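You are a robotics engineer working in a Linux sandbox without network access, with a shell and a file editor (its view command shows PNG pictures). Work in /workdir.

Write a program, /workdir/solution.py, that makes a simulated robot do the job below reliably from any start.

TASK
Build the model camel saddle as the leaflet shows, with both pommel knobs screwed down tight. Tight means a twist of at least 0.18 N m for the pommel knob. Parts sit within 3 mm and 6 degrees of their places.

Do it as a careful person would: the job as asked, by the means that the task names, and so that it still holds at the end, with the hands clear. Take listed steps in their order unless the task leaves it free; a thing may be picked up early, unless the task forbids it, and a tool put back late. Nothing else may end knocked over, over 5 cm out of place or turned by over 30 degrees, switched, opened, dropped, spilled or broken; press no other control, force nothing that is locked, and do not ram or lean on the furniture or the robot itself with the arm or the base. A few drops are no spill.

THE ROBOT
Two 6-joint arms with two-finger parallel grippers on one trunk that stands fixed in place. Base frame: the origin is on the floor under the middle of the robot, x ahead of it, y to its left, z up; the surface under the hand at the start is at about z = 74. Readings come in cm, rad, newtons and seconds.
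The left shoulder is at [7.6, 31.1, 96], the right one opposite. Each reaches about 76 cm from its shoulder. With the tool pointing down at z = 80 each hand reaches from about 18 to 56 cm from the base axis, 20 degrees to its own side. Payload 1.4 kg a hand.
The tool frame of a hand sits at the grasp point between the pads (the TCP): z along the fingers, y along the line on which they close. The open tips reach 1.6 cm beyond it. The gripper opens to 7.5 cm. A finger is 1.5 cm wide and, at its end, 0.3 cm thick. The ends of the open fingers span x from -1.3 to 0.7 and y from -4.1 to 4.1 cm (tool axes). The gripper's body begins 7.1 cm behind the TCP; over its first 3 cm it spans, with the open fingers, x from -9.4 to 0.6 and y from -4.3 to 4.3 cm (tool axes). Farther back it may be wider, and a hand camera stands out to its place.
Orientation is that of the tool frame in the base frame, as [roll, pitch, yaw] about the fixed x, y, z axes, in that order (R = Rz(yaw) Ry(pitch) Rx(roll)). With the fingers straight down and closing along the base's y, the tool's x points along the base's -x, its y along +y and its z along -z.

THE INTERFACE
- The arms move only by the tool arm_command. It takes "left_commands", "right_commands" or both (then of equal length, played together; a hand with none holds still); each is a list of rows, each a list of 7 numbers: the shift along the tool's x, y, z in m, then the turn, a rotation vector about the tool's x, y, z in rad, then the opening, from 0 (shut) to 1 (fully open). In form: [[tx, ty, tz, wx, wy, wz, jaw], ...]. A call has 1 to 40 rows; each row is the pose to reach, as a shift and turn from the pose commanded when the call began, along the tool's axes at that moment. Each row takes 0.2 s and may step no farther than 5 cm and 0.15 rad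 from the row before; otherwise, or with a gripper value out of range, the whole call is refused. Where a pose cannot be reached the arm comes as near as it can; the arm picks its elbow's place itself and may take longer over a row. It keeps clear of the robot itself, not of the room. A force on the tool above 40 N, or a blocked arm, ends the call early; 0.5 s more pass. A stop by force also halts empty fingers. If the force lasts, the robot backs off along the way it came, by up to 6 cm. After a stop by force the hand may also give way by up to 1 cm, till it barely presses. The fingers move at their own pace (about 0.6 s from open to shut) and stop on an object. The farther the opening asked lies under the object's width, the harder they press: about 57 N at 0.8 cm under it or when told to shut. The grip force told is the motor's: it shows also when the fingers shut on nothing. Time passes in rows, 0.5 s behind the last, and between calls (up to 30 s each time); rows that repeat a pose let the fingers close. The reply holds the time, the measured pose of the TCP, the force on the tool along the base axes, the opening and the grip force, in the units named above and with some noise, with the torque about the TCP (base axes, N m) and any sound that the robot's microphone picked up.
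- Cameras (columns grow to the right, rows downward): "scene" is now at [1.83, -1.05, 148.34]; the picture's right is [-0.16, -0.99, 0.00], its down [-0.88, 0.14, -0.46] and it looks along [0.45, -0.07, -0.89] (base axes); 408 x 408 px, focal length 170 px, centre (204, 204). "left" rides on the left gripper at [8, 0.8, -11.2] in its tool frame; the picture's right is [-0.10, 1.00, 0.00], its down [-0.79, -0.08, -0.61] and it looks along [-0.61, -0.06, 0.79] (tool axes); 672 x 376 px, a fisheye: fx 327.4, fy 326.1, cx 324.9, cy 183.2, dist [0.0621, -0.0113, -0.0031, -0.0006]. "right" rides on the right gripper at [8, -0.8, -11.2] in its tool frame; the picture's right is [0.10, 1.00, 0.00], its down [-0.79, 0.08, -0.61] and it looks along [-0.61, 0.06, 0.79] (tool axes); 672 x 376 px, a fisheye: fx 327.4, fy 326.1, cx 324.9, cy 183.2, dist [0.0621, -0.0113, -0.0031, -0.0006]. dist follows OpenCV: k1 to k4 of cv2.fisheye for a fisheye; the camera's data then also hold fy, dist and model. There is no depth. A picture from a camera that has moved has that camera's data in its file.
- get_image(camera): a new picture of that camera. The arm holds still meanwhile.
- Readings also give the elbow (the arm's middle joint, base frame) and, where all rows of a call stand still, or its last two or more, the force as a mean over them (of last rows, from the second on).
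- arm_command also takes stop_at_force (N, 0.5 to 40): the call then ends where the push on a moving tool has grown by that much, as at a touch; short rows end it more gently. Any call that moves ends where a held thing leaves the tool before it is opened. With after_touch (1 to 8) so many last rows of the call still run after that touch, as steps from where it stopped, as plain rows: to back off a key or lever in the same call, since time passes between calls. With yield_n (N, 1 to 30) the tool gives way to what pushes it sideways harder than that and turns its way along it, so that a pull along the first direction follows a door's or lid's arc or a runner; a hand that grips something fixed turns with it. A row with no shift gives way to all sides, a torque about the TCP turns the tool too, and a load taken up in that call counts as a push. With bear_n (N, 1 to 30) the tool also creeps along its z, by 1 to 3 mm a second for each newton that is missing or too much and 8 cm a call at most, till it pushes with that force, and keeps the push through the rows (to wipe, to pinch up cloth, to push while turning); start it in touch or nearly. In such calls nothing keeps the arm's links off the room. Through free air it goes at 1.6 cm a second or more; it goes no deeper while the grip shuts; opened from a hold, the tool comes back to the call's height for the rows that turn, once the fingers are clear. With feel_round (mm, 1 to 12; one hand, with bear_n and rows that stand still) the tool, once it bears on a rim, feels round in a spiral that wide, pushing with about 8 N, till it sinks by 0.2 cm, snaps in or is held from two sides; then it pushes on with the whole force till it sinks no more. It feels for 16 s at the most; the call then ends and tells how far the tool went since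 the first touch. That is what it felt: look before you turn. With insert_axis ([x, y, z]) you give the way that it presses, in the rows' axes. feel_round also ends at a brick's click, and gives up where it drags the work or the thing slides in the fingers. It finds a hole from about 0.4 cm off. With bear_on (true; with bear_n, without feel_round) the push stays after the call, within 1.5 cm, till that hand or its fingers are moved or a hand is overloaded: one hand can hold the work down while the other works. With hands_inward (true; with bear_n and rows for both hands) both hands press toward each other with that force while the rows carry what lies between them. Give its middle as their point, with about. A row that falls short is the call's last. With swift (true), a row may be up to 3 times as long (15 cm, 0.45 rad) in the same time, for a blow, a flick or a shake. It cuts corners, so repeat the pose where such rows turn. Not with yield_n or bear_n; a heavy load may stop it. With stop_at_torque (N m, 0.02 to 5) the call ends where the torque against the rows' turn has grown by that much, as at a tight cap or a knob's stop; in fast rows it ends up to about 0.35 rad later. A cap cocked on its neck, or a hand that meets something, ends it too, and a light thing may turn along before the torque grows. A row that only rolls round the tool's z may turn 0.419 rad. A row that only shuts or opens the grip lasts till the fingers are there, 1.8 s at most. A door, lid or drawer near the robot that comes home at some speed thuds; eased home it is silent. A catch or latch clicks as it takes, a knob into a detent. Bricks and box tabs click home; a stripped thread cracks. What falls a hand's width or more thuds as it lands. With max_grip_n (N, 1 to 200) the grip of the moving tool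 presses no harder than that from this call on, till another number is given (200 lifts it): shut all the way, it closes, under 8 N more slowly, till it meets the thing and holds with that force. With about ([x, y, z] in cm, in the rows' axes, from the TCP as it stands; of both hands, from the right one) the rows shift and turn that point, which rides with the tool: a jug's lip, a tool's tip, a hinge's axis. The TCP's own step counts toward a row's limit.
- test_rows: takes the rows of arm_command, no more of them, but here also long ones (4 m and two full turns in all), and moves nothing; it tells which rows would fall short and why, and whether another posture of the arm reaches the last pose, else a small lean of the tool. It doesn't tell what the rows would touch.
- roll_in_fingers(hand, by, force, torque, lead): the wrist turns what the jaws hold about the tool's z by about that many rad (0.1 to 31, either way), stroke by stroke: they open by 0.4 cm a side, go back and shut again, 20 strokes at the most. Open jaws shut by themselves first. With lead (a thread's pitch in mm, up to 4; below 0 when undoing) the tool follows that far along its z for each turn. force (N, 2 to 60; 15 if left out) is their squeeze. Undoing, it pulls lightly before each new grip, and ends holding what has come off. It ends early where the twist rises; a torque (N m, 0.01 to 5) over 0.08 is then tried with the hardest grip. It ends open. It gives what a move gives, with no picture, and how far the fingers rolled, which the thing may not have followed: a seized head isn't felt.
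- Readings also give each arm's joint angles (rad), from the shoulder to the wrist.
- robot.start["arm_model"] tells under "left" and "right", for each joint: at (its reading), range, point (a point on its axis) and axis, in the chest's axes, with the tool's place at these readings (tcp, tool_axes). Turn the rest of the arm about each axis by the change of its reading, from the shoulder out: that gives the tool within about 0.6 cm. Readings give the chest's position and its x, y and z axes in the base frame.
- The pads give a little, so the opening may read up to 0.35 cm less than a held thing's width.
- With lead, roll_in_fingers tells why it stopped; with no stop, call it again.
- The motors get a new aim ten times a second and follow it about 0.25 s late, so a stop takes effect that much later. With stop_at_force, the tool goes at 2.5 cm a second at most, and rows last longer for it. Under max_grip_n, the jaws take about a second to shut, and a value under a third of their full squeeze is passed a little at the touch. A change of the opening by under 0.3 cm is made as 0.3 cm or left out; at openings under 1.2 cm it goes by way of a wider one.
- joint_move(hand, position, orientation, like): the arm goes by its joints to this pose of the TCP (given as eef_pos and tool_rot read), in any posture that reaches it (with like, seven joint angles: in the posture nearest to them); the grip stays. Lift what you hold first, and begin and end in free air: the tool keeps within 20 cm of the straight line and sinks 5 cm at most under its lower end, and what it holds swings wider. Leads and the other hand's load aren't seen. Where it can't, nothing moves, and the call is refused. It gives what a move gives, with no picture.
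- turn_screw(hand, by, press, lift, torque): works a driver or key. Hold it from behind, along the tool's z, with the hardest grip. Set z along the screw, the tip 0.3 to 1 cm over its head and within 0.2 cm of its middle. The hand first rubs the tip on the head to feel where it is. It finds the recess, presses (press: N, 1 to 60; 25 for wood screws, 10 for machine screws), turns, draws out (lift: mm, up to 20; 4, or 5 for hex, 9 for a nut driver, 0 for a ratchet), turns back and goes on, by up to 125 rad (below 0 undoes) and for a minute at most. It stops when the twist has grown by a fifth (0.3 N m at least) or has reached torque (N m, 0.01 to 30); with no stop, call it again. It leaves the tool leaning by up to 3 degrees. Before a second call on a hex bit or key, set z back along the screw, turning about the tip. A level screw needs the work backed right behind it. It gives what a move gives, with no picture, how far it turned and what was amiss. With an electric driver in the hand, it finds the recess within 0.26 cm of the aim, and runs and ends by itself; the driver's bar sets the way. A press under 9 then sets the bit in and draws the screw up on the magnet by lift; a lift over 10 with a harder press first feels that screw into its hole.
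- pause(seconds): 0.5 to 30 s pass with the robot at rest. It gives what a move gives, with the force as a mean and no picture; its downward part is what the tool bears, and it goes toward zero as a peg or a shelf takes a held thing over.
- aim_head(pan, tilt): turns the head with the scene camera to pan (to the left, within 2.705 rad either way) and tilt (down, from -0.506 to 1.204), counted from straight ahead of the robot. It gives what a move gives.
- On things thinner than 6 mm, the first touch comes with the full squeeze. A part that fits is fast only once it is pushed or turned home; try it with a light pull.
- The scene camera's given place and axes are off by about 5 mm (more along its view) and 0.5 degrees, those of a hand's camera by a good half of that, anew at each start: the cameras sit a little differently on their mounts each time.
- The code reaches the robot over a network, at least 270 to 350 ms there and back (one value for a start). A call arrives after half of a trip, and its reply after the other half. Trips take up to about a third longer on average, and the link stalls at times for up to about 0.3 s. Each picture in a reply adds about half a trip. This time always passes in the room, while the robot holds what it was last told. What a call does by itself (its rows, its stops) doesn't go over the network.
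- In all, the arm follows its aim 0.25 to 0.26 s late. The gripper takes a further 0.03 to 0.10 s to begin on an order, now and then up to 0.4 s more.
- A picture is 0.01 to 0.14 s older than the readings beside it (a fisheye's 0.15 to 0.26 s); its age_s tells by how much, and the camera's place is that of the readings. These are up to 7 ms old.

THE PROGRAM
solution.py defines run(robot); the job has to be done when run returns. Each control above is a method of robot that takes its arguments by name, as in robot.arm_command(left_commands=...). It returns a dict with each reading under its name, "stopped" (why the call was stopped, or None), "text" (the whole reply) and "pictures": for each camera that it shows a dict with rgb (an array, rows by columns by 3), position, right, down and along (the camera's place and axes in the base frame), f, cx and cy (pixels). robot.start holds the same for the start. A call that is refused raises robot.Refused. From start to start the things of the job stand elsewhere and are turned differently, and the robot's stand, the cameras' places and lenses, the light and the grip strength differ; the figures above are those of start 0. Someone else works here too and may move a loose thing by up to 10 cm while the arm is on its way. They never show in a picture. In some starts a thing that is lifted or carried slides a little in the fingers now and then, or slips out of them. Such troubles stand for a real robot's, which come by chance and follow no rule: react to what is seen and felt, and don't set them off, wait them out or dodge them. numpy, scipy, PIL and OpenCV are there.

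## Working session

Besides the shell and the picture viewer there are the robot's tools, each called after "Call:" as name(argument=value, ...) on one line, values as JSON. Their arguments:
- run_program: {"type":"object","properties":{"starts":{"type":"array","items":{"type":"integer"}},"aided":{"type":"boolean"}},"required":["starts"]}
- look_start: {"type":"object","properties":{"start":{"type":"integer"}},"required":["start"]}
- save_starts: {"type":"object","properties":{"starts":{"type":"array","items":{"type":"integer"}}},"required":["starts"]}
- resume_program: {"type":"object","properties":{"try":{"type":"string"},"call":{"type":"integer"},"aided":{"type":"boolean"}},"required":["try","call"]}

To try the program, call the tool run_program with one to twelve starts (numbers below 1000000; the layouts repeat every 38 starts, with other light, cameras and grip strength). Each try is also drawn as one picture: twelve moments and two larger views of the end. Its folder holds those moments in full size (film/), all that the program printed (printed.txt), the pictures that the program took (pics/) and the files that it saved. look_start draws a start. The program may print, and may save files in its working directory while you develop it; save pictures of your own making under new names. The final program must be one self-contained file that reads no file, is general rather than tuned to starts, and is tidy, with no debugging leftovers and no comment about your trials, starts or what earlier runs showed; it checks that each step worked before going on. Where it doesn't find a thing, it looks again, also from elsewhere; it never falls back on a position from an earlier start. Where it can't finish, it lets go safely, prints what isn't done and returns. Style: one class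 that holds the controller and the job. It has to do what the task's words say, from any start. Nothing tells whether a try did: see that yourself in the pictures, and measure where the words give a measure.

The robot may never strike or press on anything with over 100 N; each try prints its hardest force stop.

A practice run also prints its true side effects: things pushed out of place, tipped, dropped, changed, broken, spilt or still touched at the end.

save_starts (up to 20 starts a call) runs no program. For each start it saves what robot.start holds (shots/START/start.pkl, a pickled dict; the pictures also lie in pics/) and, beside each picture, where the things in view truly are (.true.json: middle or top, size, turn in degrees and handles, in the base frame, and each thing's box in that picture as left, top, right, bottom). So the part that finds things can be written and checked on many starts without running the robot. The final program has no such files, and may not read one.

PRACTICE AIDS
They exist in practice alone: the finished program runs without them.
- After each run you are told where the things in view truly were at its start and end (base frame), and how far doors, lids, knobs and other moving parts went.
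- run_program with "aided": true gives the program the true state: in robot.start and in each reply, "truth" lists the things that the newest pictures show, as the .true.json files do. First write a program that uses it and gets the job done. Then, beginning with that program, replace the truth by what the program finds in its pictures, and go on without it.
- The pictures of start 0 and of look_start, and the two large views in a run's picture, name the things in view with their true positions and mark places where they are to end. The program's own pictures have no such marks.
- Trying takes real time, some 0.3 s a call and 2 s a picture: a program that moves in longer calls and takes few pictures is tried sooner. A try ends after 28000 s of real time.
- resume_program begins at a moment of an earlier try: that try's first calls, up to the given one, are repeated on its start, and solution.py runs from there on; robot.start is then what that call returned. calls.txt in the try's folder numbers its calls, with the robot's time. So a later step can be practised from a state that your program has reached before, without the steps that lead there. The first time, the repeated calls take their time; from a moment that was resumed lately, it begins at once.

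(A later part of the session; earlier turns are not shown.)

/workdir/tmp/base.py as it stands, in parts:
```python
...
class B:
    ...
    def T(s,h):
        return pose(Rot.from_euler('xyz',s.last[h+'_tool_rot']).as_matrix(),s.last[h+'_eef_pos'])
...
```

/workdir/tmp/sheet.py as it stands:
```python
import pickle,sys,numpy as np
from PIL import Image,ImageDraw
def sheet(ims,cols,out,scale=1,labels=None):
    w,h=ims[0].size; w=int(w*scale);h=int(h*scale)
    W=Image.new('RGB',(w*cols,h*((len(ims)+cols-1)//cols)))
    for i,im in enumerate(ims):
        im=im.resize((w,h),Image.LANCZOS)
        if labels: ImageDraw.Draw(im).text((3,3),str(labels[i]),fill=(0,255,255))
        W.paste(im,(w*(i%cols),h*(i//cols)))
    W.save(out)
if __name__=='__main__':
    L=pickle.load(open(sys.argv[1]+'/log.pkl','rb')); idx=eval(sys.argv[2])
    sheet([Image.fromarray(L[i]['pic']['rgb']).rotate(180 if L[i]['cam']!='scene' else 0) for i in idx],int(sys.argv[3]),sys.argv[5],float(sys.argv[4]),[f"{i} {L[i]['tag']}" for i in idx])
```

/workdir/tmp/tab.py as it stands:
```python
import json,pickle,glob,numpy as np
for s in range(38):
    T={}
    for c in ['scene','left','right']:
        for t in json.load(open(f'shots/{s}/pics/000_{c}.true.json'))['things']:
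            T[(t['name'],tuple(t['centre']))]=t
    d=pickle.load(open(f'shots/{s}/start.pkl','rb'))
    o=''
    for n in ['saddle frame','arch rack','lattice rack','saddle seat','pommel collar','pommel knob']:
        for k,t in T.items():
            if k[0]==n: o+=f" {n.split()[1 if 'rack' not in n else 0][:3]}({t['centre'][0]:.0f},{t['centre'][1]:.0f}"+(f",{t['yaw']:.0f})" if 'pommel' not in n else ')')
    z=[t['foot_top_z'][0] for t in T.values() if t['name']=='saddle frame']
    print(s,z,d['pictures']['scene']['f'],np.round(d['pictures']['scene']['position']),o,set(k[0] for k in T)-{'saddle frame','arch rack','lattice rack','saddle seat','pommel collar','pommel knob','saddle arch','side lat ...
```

View /workdir/tmp/a.png

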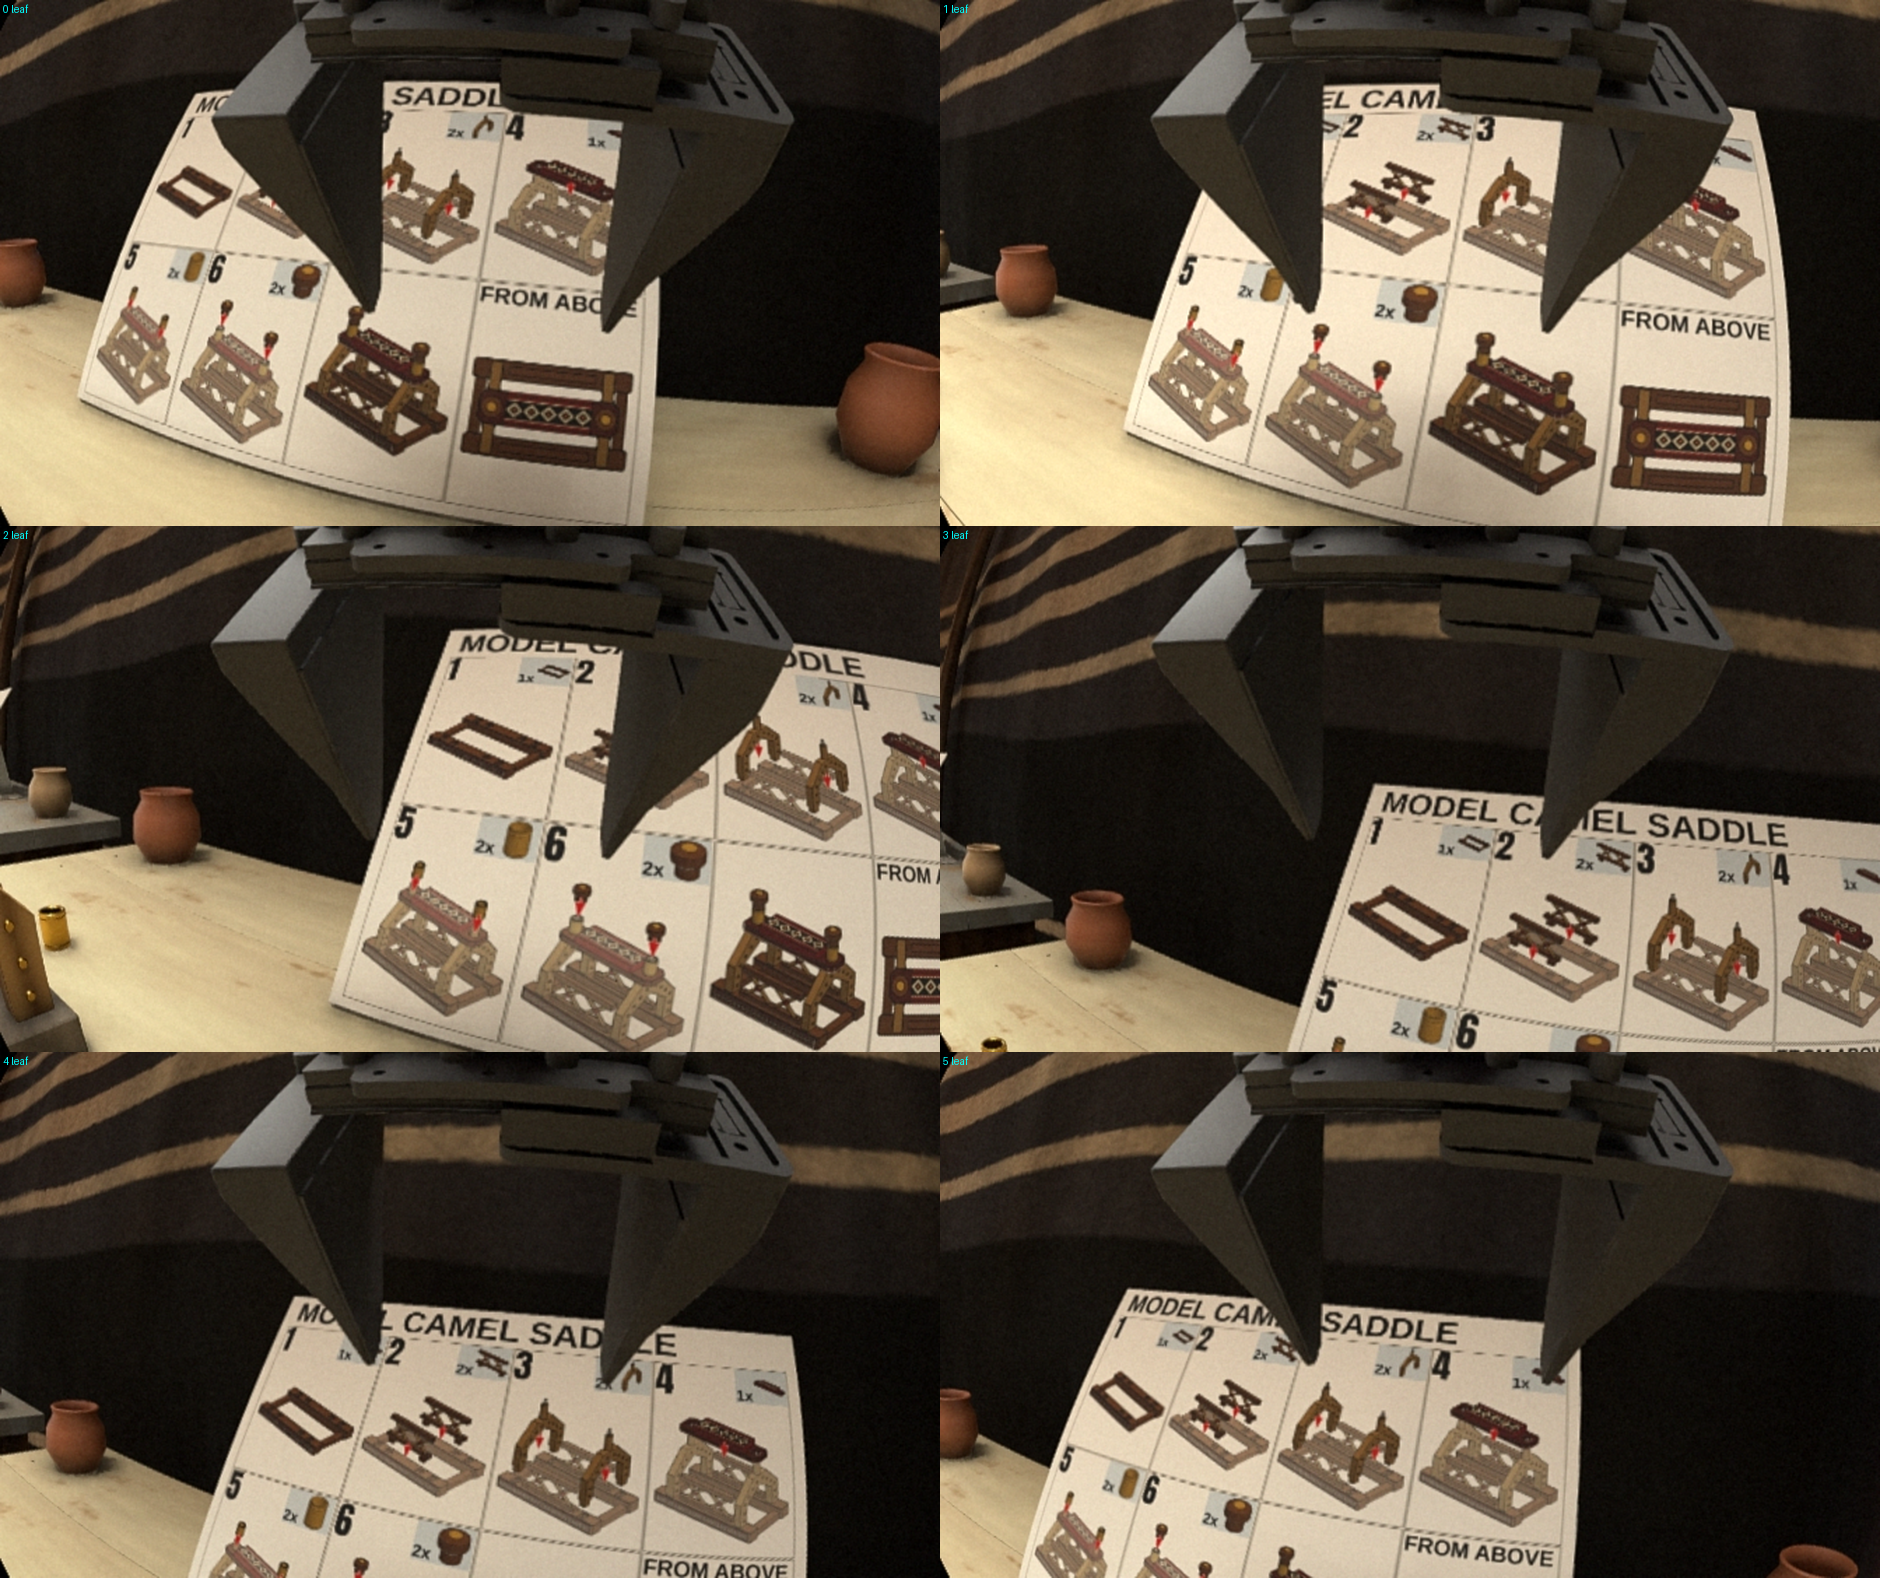

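View /workdir/tmp/b.png

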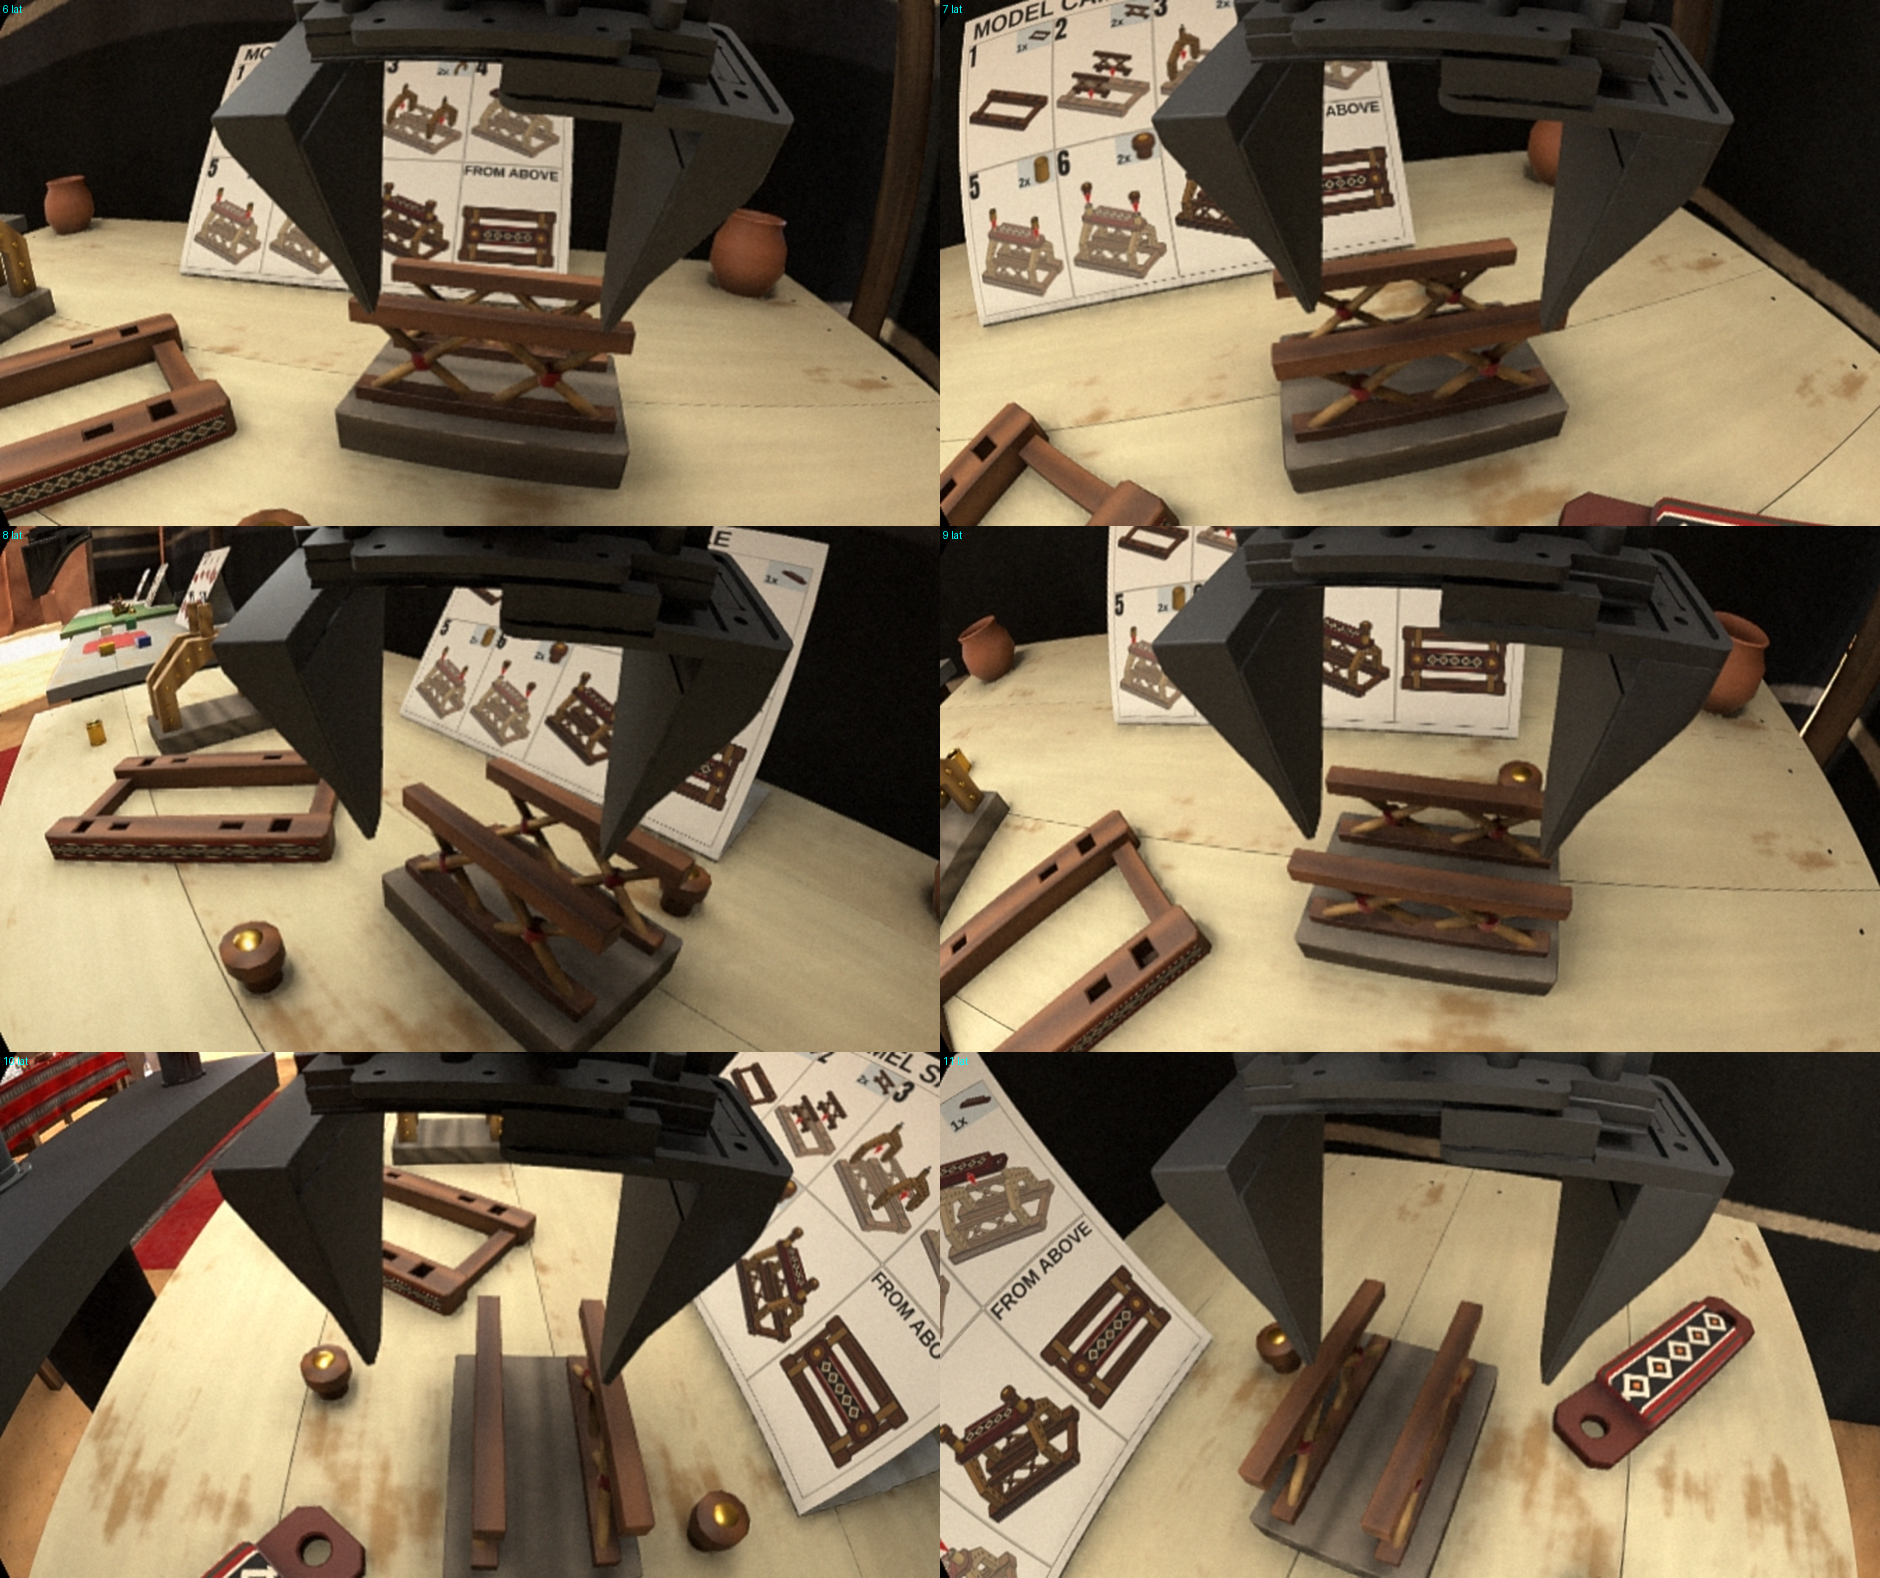

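```bash
cd /workdir; python3 tmp/sheet.py runs/005_start0 "[12,13,14,16,17,20,21,23,25,26]" 2 1.2 tmp/a.png; python3 tmp/sheet.py runs/005_start0 "range(27,33)" 2 1.4 tmp/b.png
```

```text
(no output)
```

View /workdir/tmp/a.png

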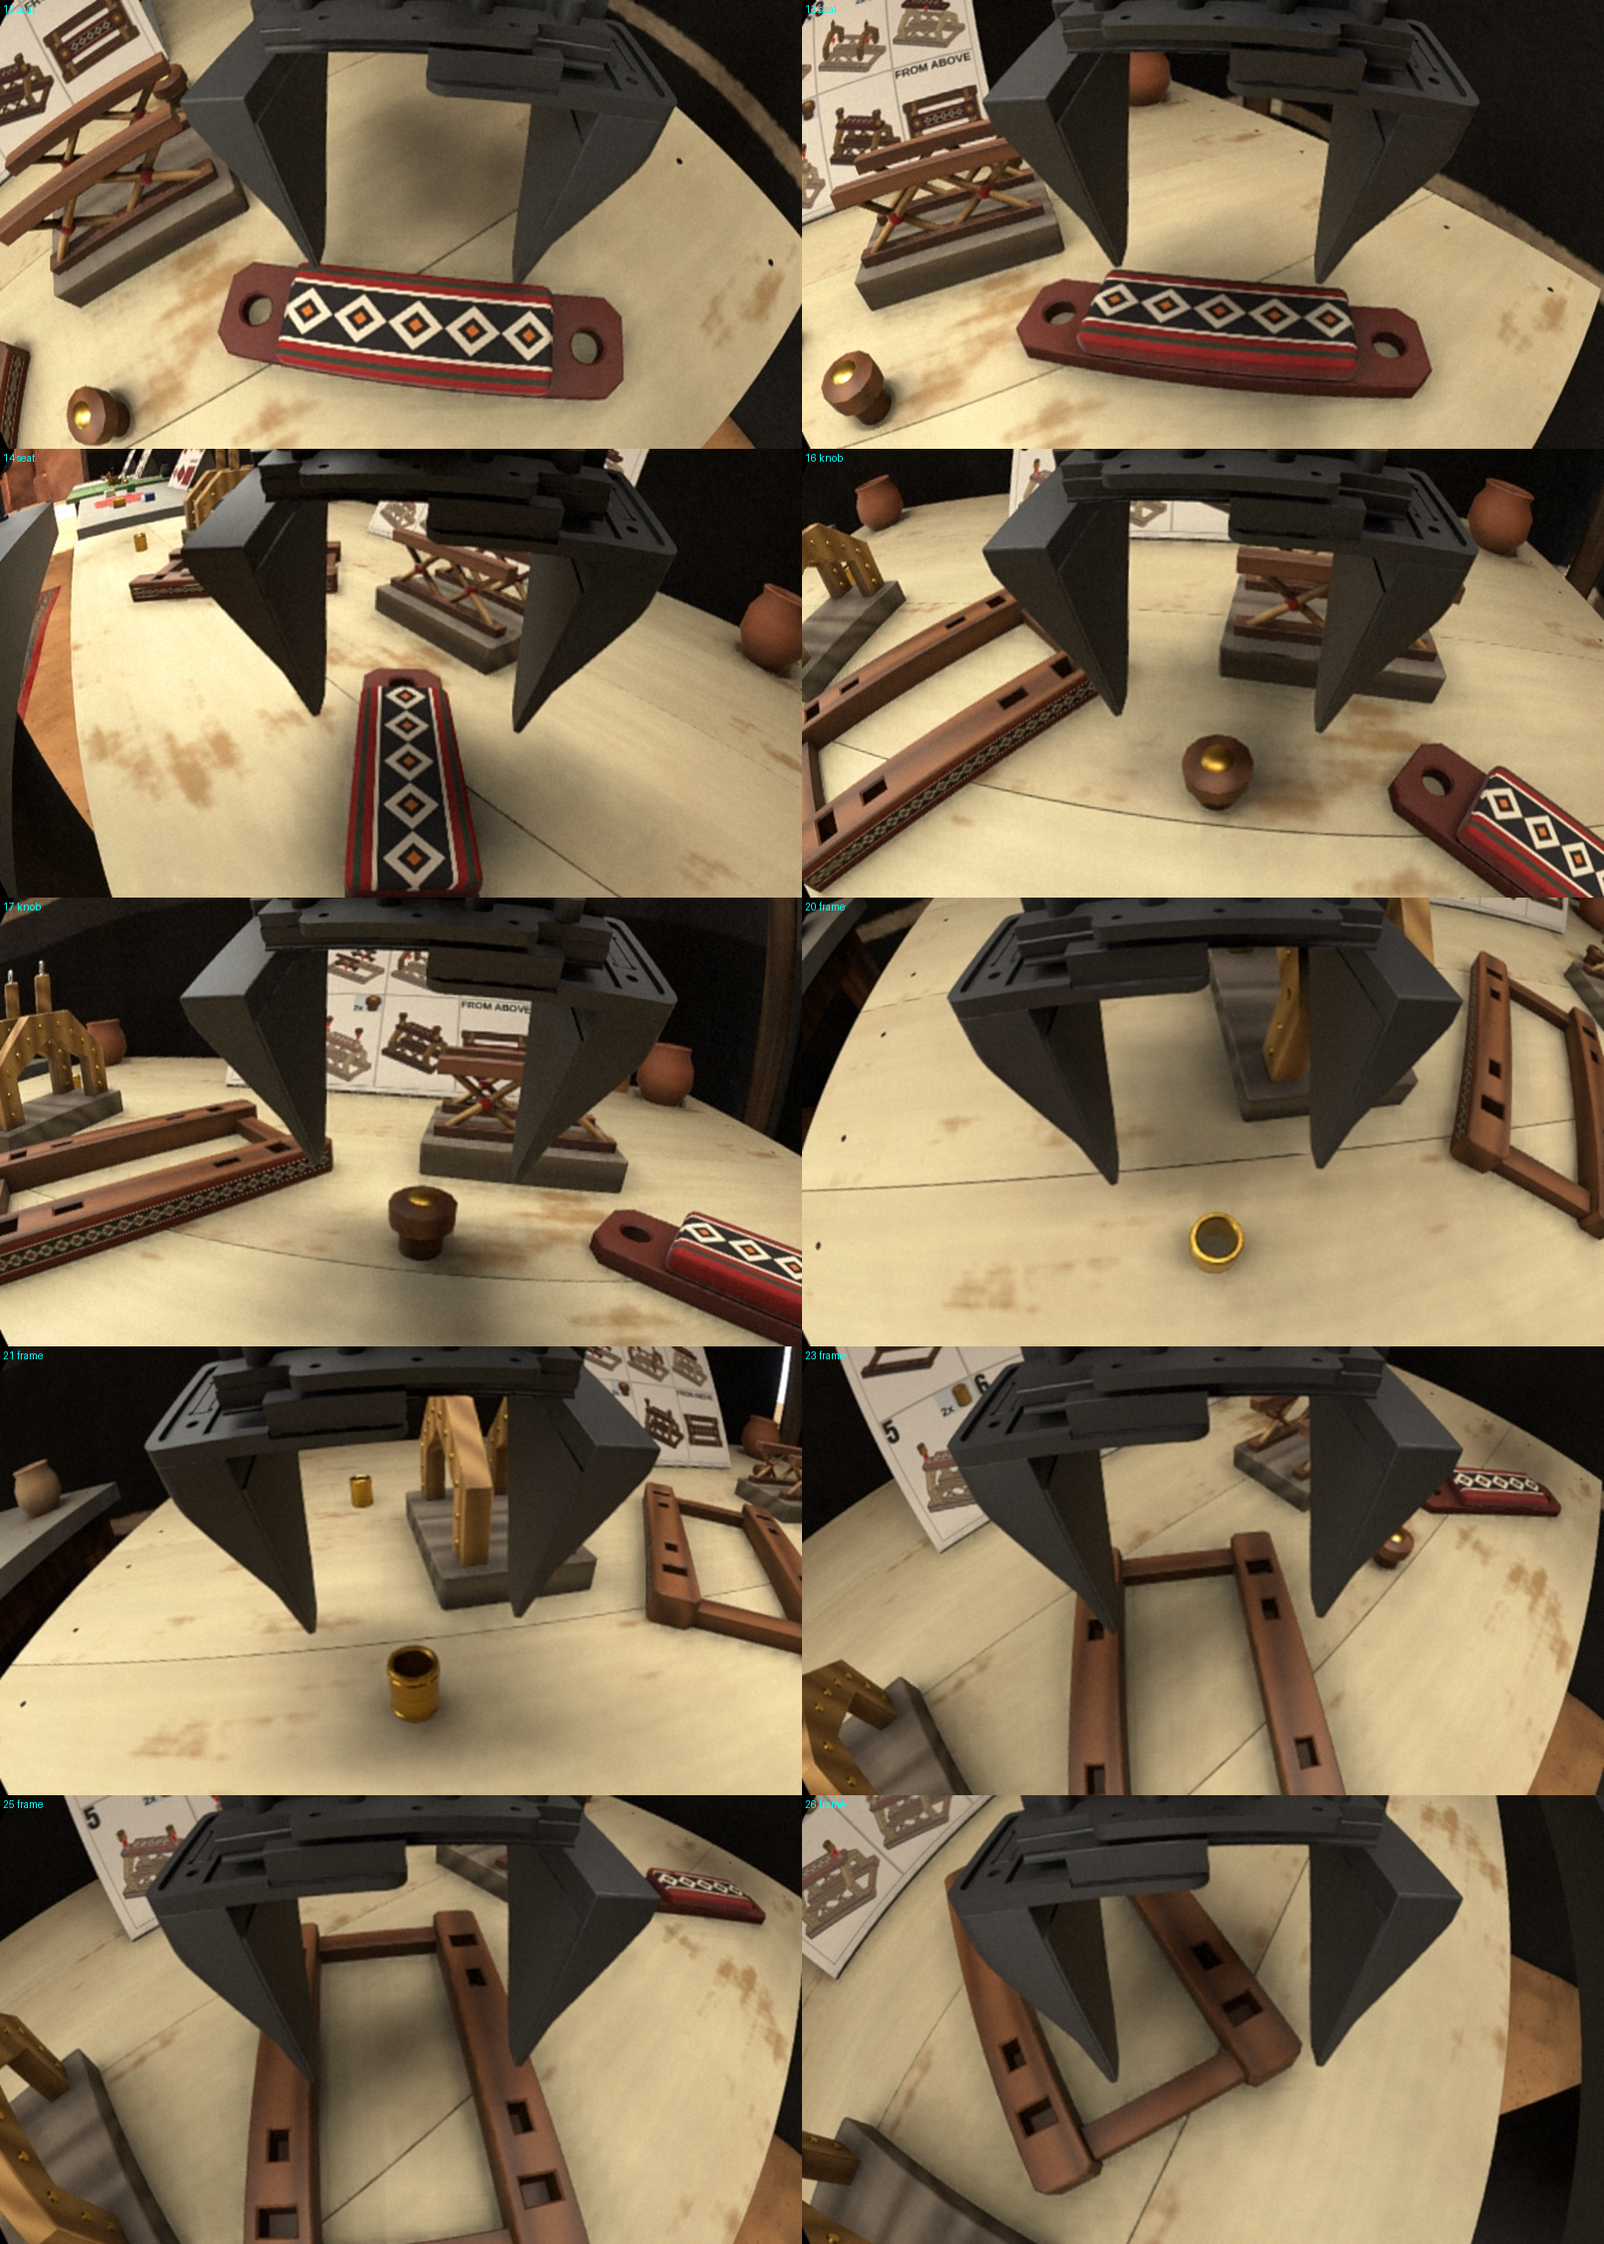

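View /workdir/tmp/b.png

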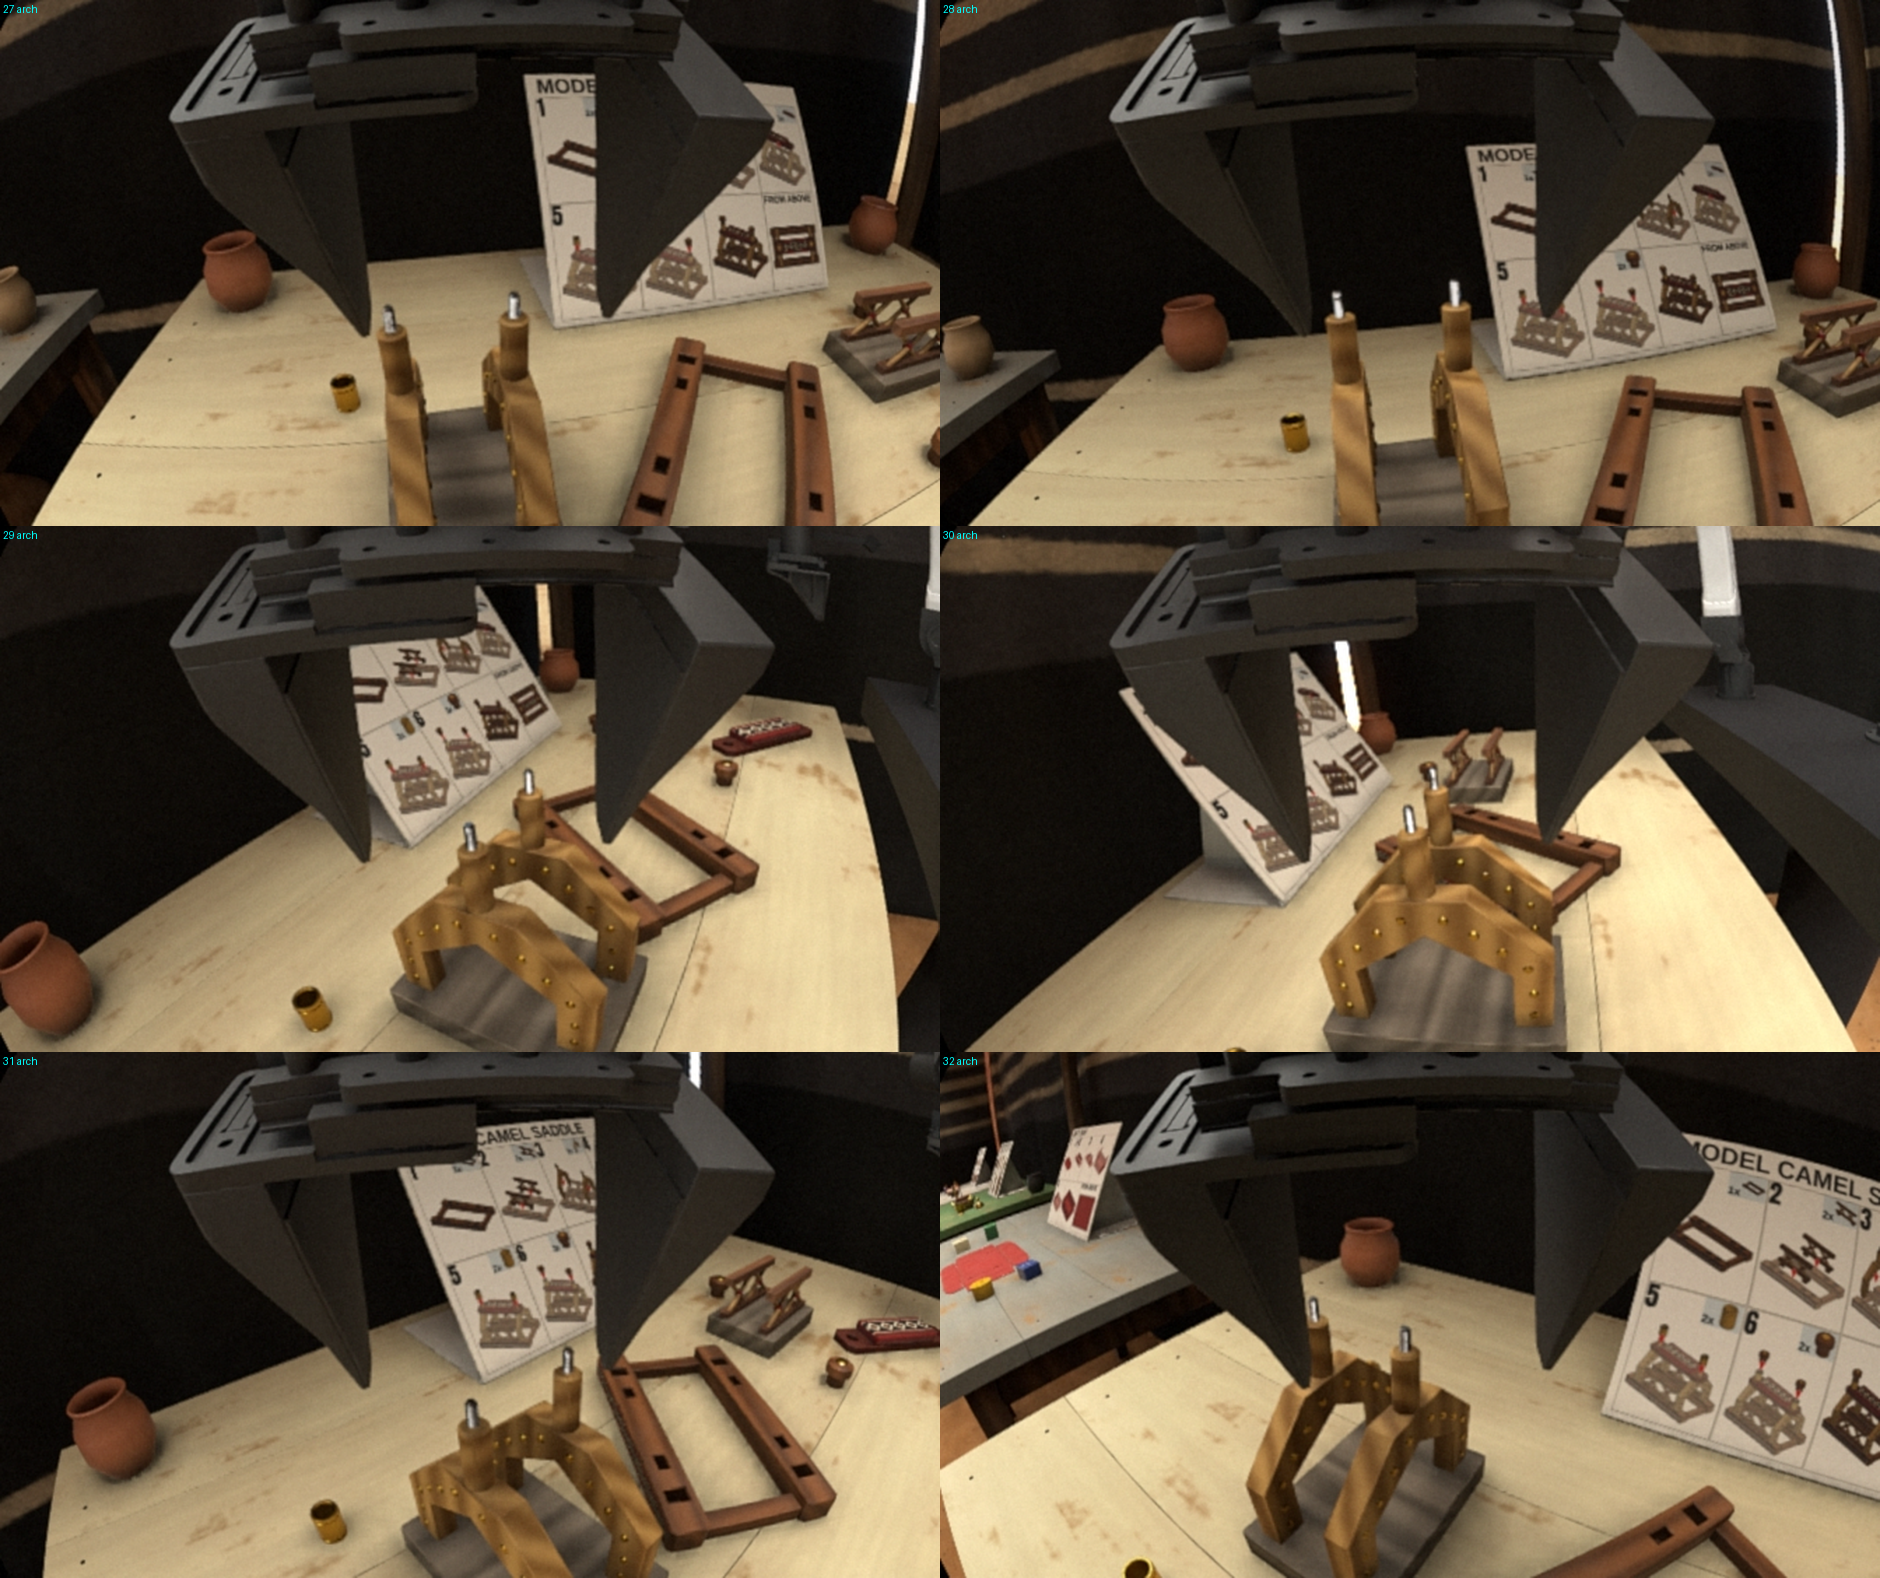

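```bash
cd /workdir; mkdir -p src
python3 - <<'E'
import pickle,numpy as np
L=pickle.load(open('runs/005_start0/log.pkl','rb'))
print([(i,[t['centre'][0] for t in l['truth'] if t['name']=='saddle frame']) for i,l in enumerate(L)])
for s in range(0,38,5):
    d=pickle.load(open(f'shots/{s}/start.pkl','rb'))
    print({c:{k:v for k,v in p.items() if k in('f','fy','cx','cy','dist','model')} for c,p in d['pictures'].items() if c!='right'})
    from scipy.spatial.transform import Rotation as Rot
    for h in('left','right'):
        R=Rot.from_euler('xyz',d[h+'_tool_rot']).as_matrix();p=d['pictures'][h]
        print(np.round(R.T@(p['position']-d[h+'_eef_pos']),2),np.round(R.T@np.array([p['right'],p['down'],p['along']]).T,3).T.ravel())
E
```

```text
[(0, [40.3]), (1, [40.3]), (2, [40.3]), (3, [40.3]), (4, [40.3]), (5, [40.3]), (6, [40.3]), (7, [40.3]), (8, [40.3]), (9, [40.3]), (10, [40.3]), (11, [40.3]), (12, [40.3]), (13, [40.3]), (14, [40.3]), (15, [40.3]), (16, [40.3]), (17, [40.3]), (18, [40.3]), (19, [40.3]), (20, [40.3]), (21, [40.3]), (22, [40.3]), (23, [40.3]), (24, [40.3]), (25, [40.3]), (26, [46.2]), (27, [46.2]), (28, [46.2]), (29, [46.2]), (30, [46.2]), (31, [46.2]), (32, [46.2])]
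{'scene': {'f': 169.8, 'cx': 204.0, 'cy': 204.0}, 'left': {'f': 327.4, 'cx': 324.9, 'cy': 183.2, 'fy': 326.1, 'dist': array([ 0.0621, -0.0113, -0.0031, -0.0006]), 'model': 'fisheye'}}
[  8.08   0.85 -11.1 ] [-0.096  0.995  0.002 -0.787 -0.075 -0.612 -0.609 -0.06   0.791]
[  7.97  -0.87 -11.23] [ 0.098  0.995  0.001 -0.787  0.078 -0.612 -0.609  0.059  0.791]
{'scene': {'f': 179.5, 'cx': 204.0, 'cy': 204.0}, 'left': {'f': 327.4, 'cx': 324.9, 'cy': 183.2, 'fy': 326.1, 'dist': array([ 0.0621, -0.0113, -0.0031, -0.0006]), 'model': 'fisheye'}}
[  8.11   0.82 -11.11] [-0.099  0.995 -0.003 -0.787 -0.08  -0.612 -0.609 -0.058  0.791]
[  7.99  -0.89 -11.18] [ 0.096  0.995 -0.002 -0.787  0.074 -0.612 -0.609  0.06   0.791]
{'scene': {'f': 153.8, 'cx': 204.0, 'cy': 204.0}, 'left': {'f': 327.4, 'cx': 324.9, 'cy': 183.2, 'fy': 326.1, 'dist': array([ 0.0621, -0.0113, -0.0031, -0.0006]), 'model': 'fisheye'}}
[  8.07   0.84 -11.08] [-0.099  0.995  0.002 -0.786 -0.077 -0.614 -0.61  -0.062  0.79 ]
[  7.98  -0.91 -11.19] [ 0.098  0.995  0.002 -0.786  0.078 -0.614 -0.611  0.059  0.79 ]
{'scene': {'f': 205.7, 'cx': 204.0, 'cy': 204.0}, 'left': {'f': 327.4, 'cx': 324.9, 'cy': 183.2, 'fy': 326.1, 'dist': array([ 0.0621, -0.0113, -0.0031, -0.0006]), 'model': 'fisheye'}}
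[  8.08   0.83 -11.14] [-0.097  0.995 -0.001 -0.787 -0.077 -0.612 -0.609 -0.059  0.791]
[  7.99  -0.91 -11.2 ] [ 0.097  0.995 -0.    -0.787  0.077 -0.612 -0.609  0.06   0.791]
{'scene': {'f': 160.5, 'cx': 204.0, 'cy': 204.0}, 'left': {'f': 327.4, 'cx': 324.9, 'cy': 183.2, 'fy': 326.1, 'dist': array([ 0.0621, -0.0113, -0.0031, -0.0006]), 'model': 'fisheye'}}
[  8.11   0.82 -11.11] [-0.095  0.995 -0.    -0.787 -0.076 -0.612 -0.609 -0.058  0.791]
[  7.98  -0.92 -11.2 ] [ 0.099  0.995 -0.001 -0.787  0.077 -0.612 -0.609  0.062  0.791]
{'scene': {'f': 197.8, 'cx': 204.0, 'cy': 204.0}, 'left': {'f': 327.4, 'cx': 324.9, 'cy': 183.2, 'fy': 326.1, 'dist': array([ 0.0621, -0.0113, -0.0031, -0.0006]), 'model': 'fisheye'}}
[  8.08   0.82 -11.11] [-0.098  0.995  0.    -0.786 -0.077 -0.613 -0.61  -0.061  0.79 ]
[  8.    -0.92 -11.18] [ 0.098  0.995  0.002 -0.787  0.079 -0.612 -0.609  0.059  0.791]
{'scene': {'f': 188.4, 'cx': 204.0, 'cy': 204.0}, 'left': {'f': 327.4, 'cx': 324.9, 'cy': 183.2, 'fy': 326.1, 'dist': array([ 0.0621, -0.0113, -0.0031, -0.0006]), 'model': 'fisheye'}}
[  8.09   0.83 -11.09] [-0.098  0.995  0.001 -0.788 -0.077 -0.611 -0.608 -0.061  0.792]
[  8.01  -0.89 -11.23] [ 0.097  0.995  0.    -0.787  0.077 -0.612 -0.609  0.059  0.791]
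{'scene': {'f': 210.9, 'cx': 204.0, 'cy': 204.0}, 'left': {'f': 327.4, 'cx': 324.9, 'cy': 183.2, 'fy': 326.1, 'dist': array([ 0.0621, -0.0113, -0.0031, -0.0006]), 'model': 'fisheye'}}
[  8.1    0.81 -11.13] [-0.098  0.995 -0.001 -0.786 -0.078 -0.613 -0.61  -0.06   0.79 ]
[  7.98  -0.86 -11.19] [ 0.095  0.995 -0.001 -0.787  0.074 -0.612 -0.609  0.059  0.791]
```

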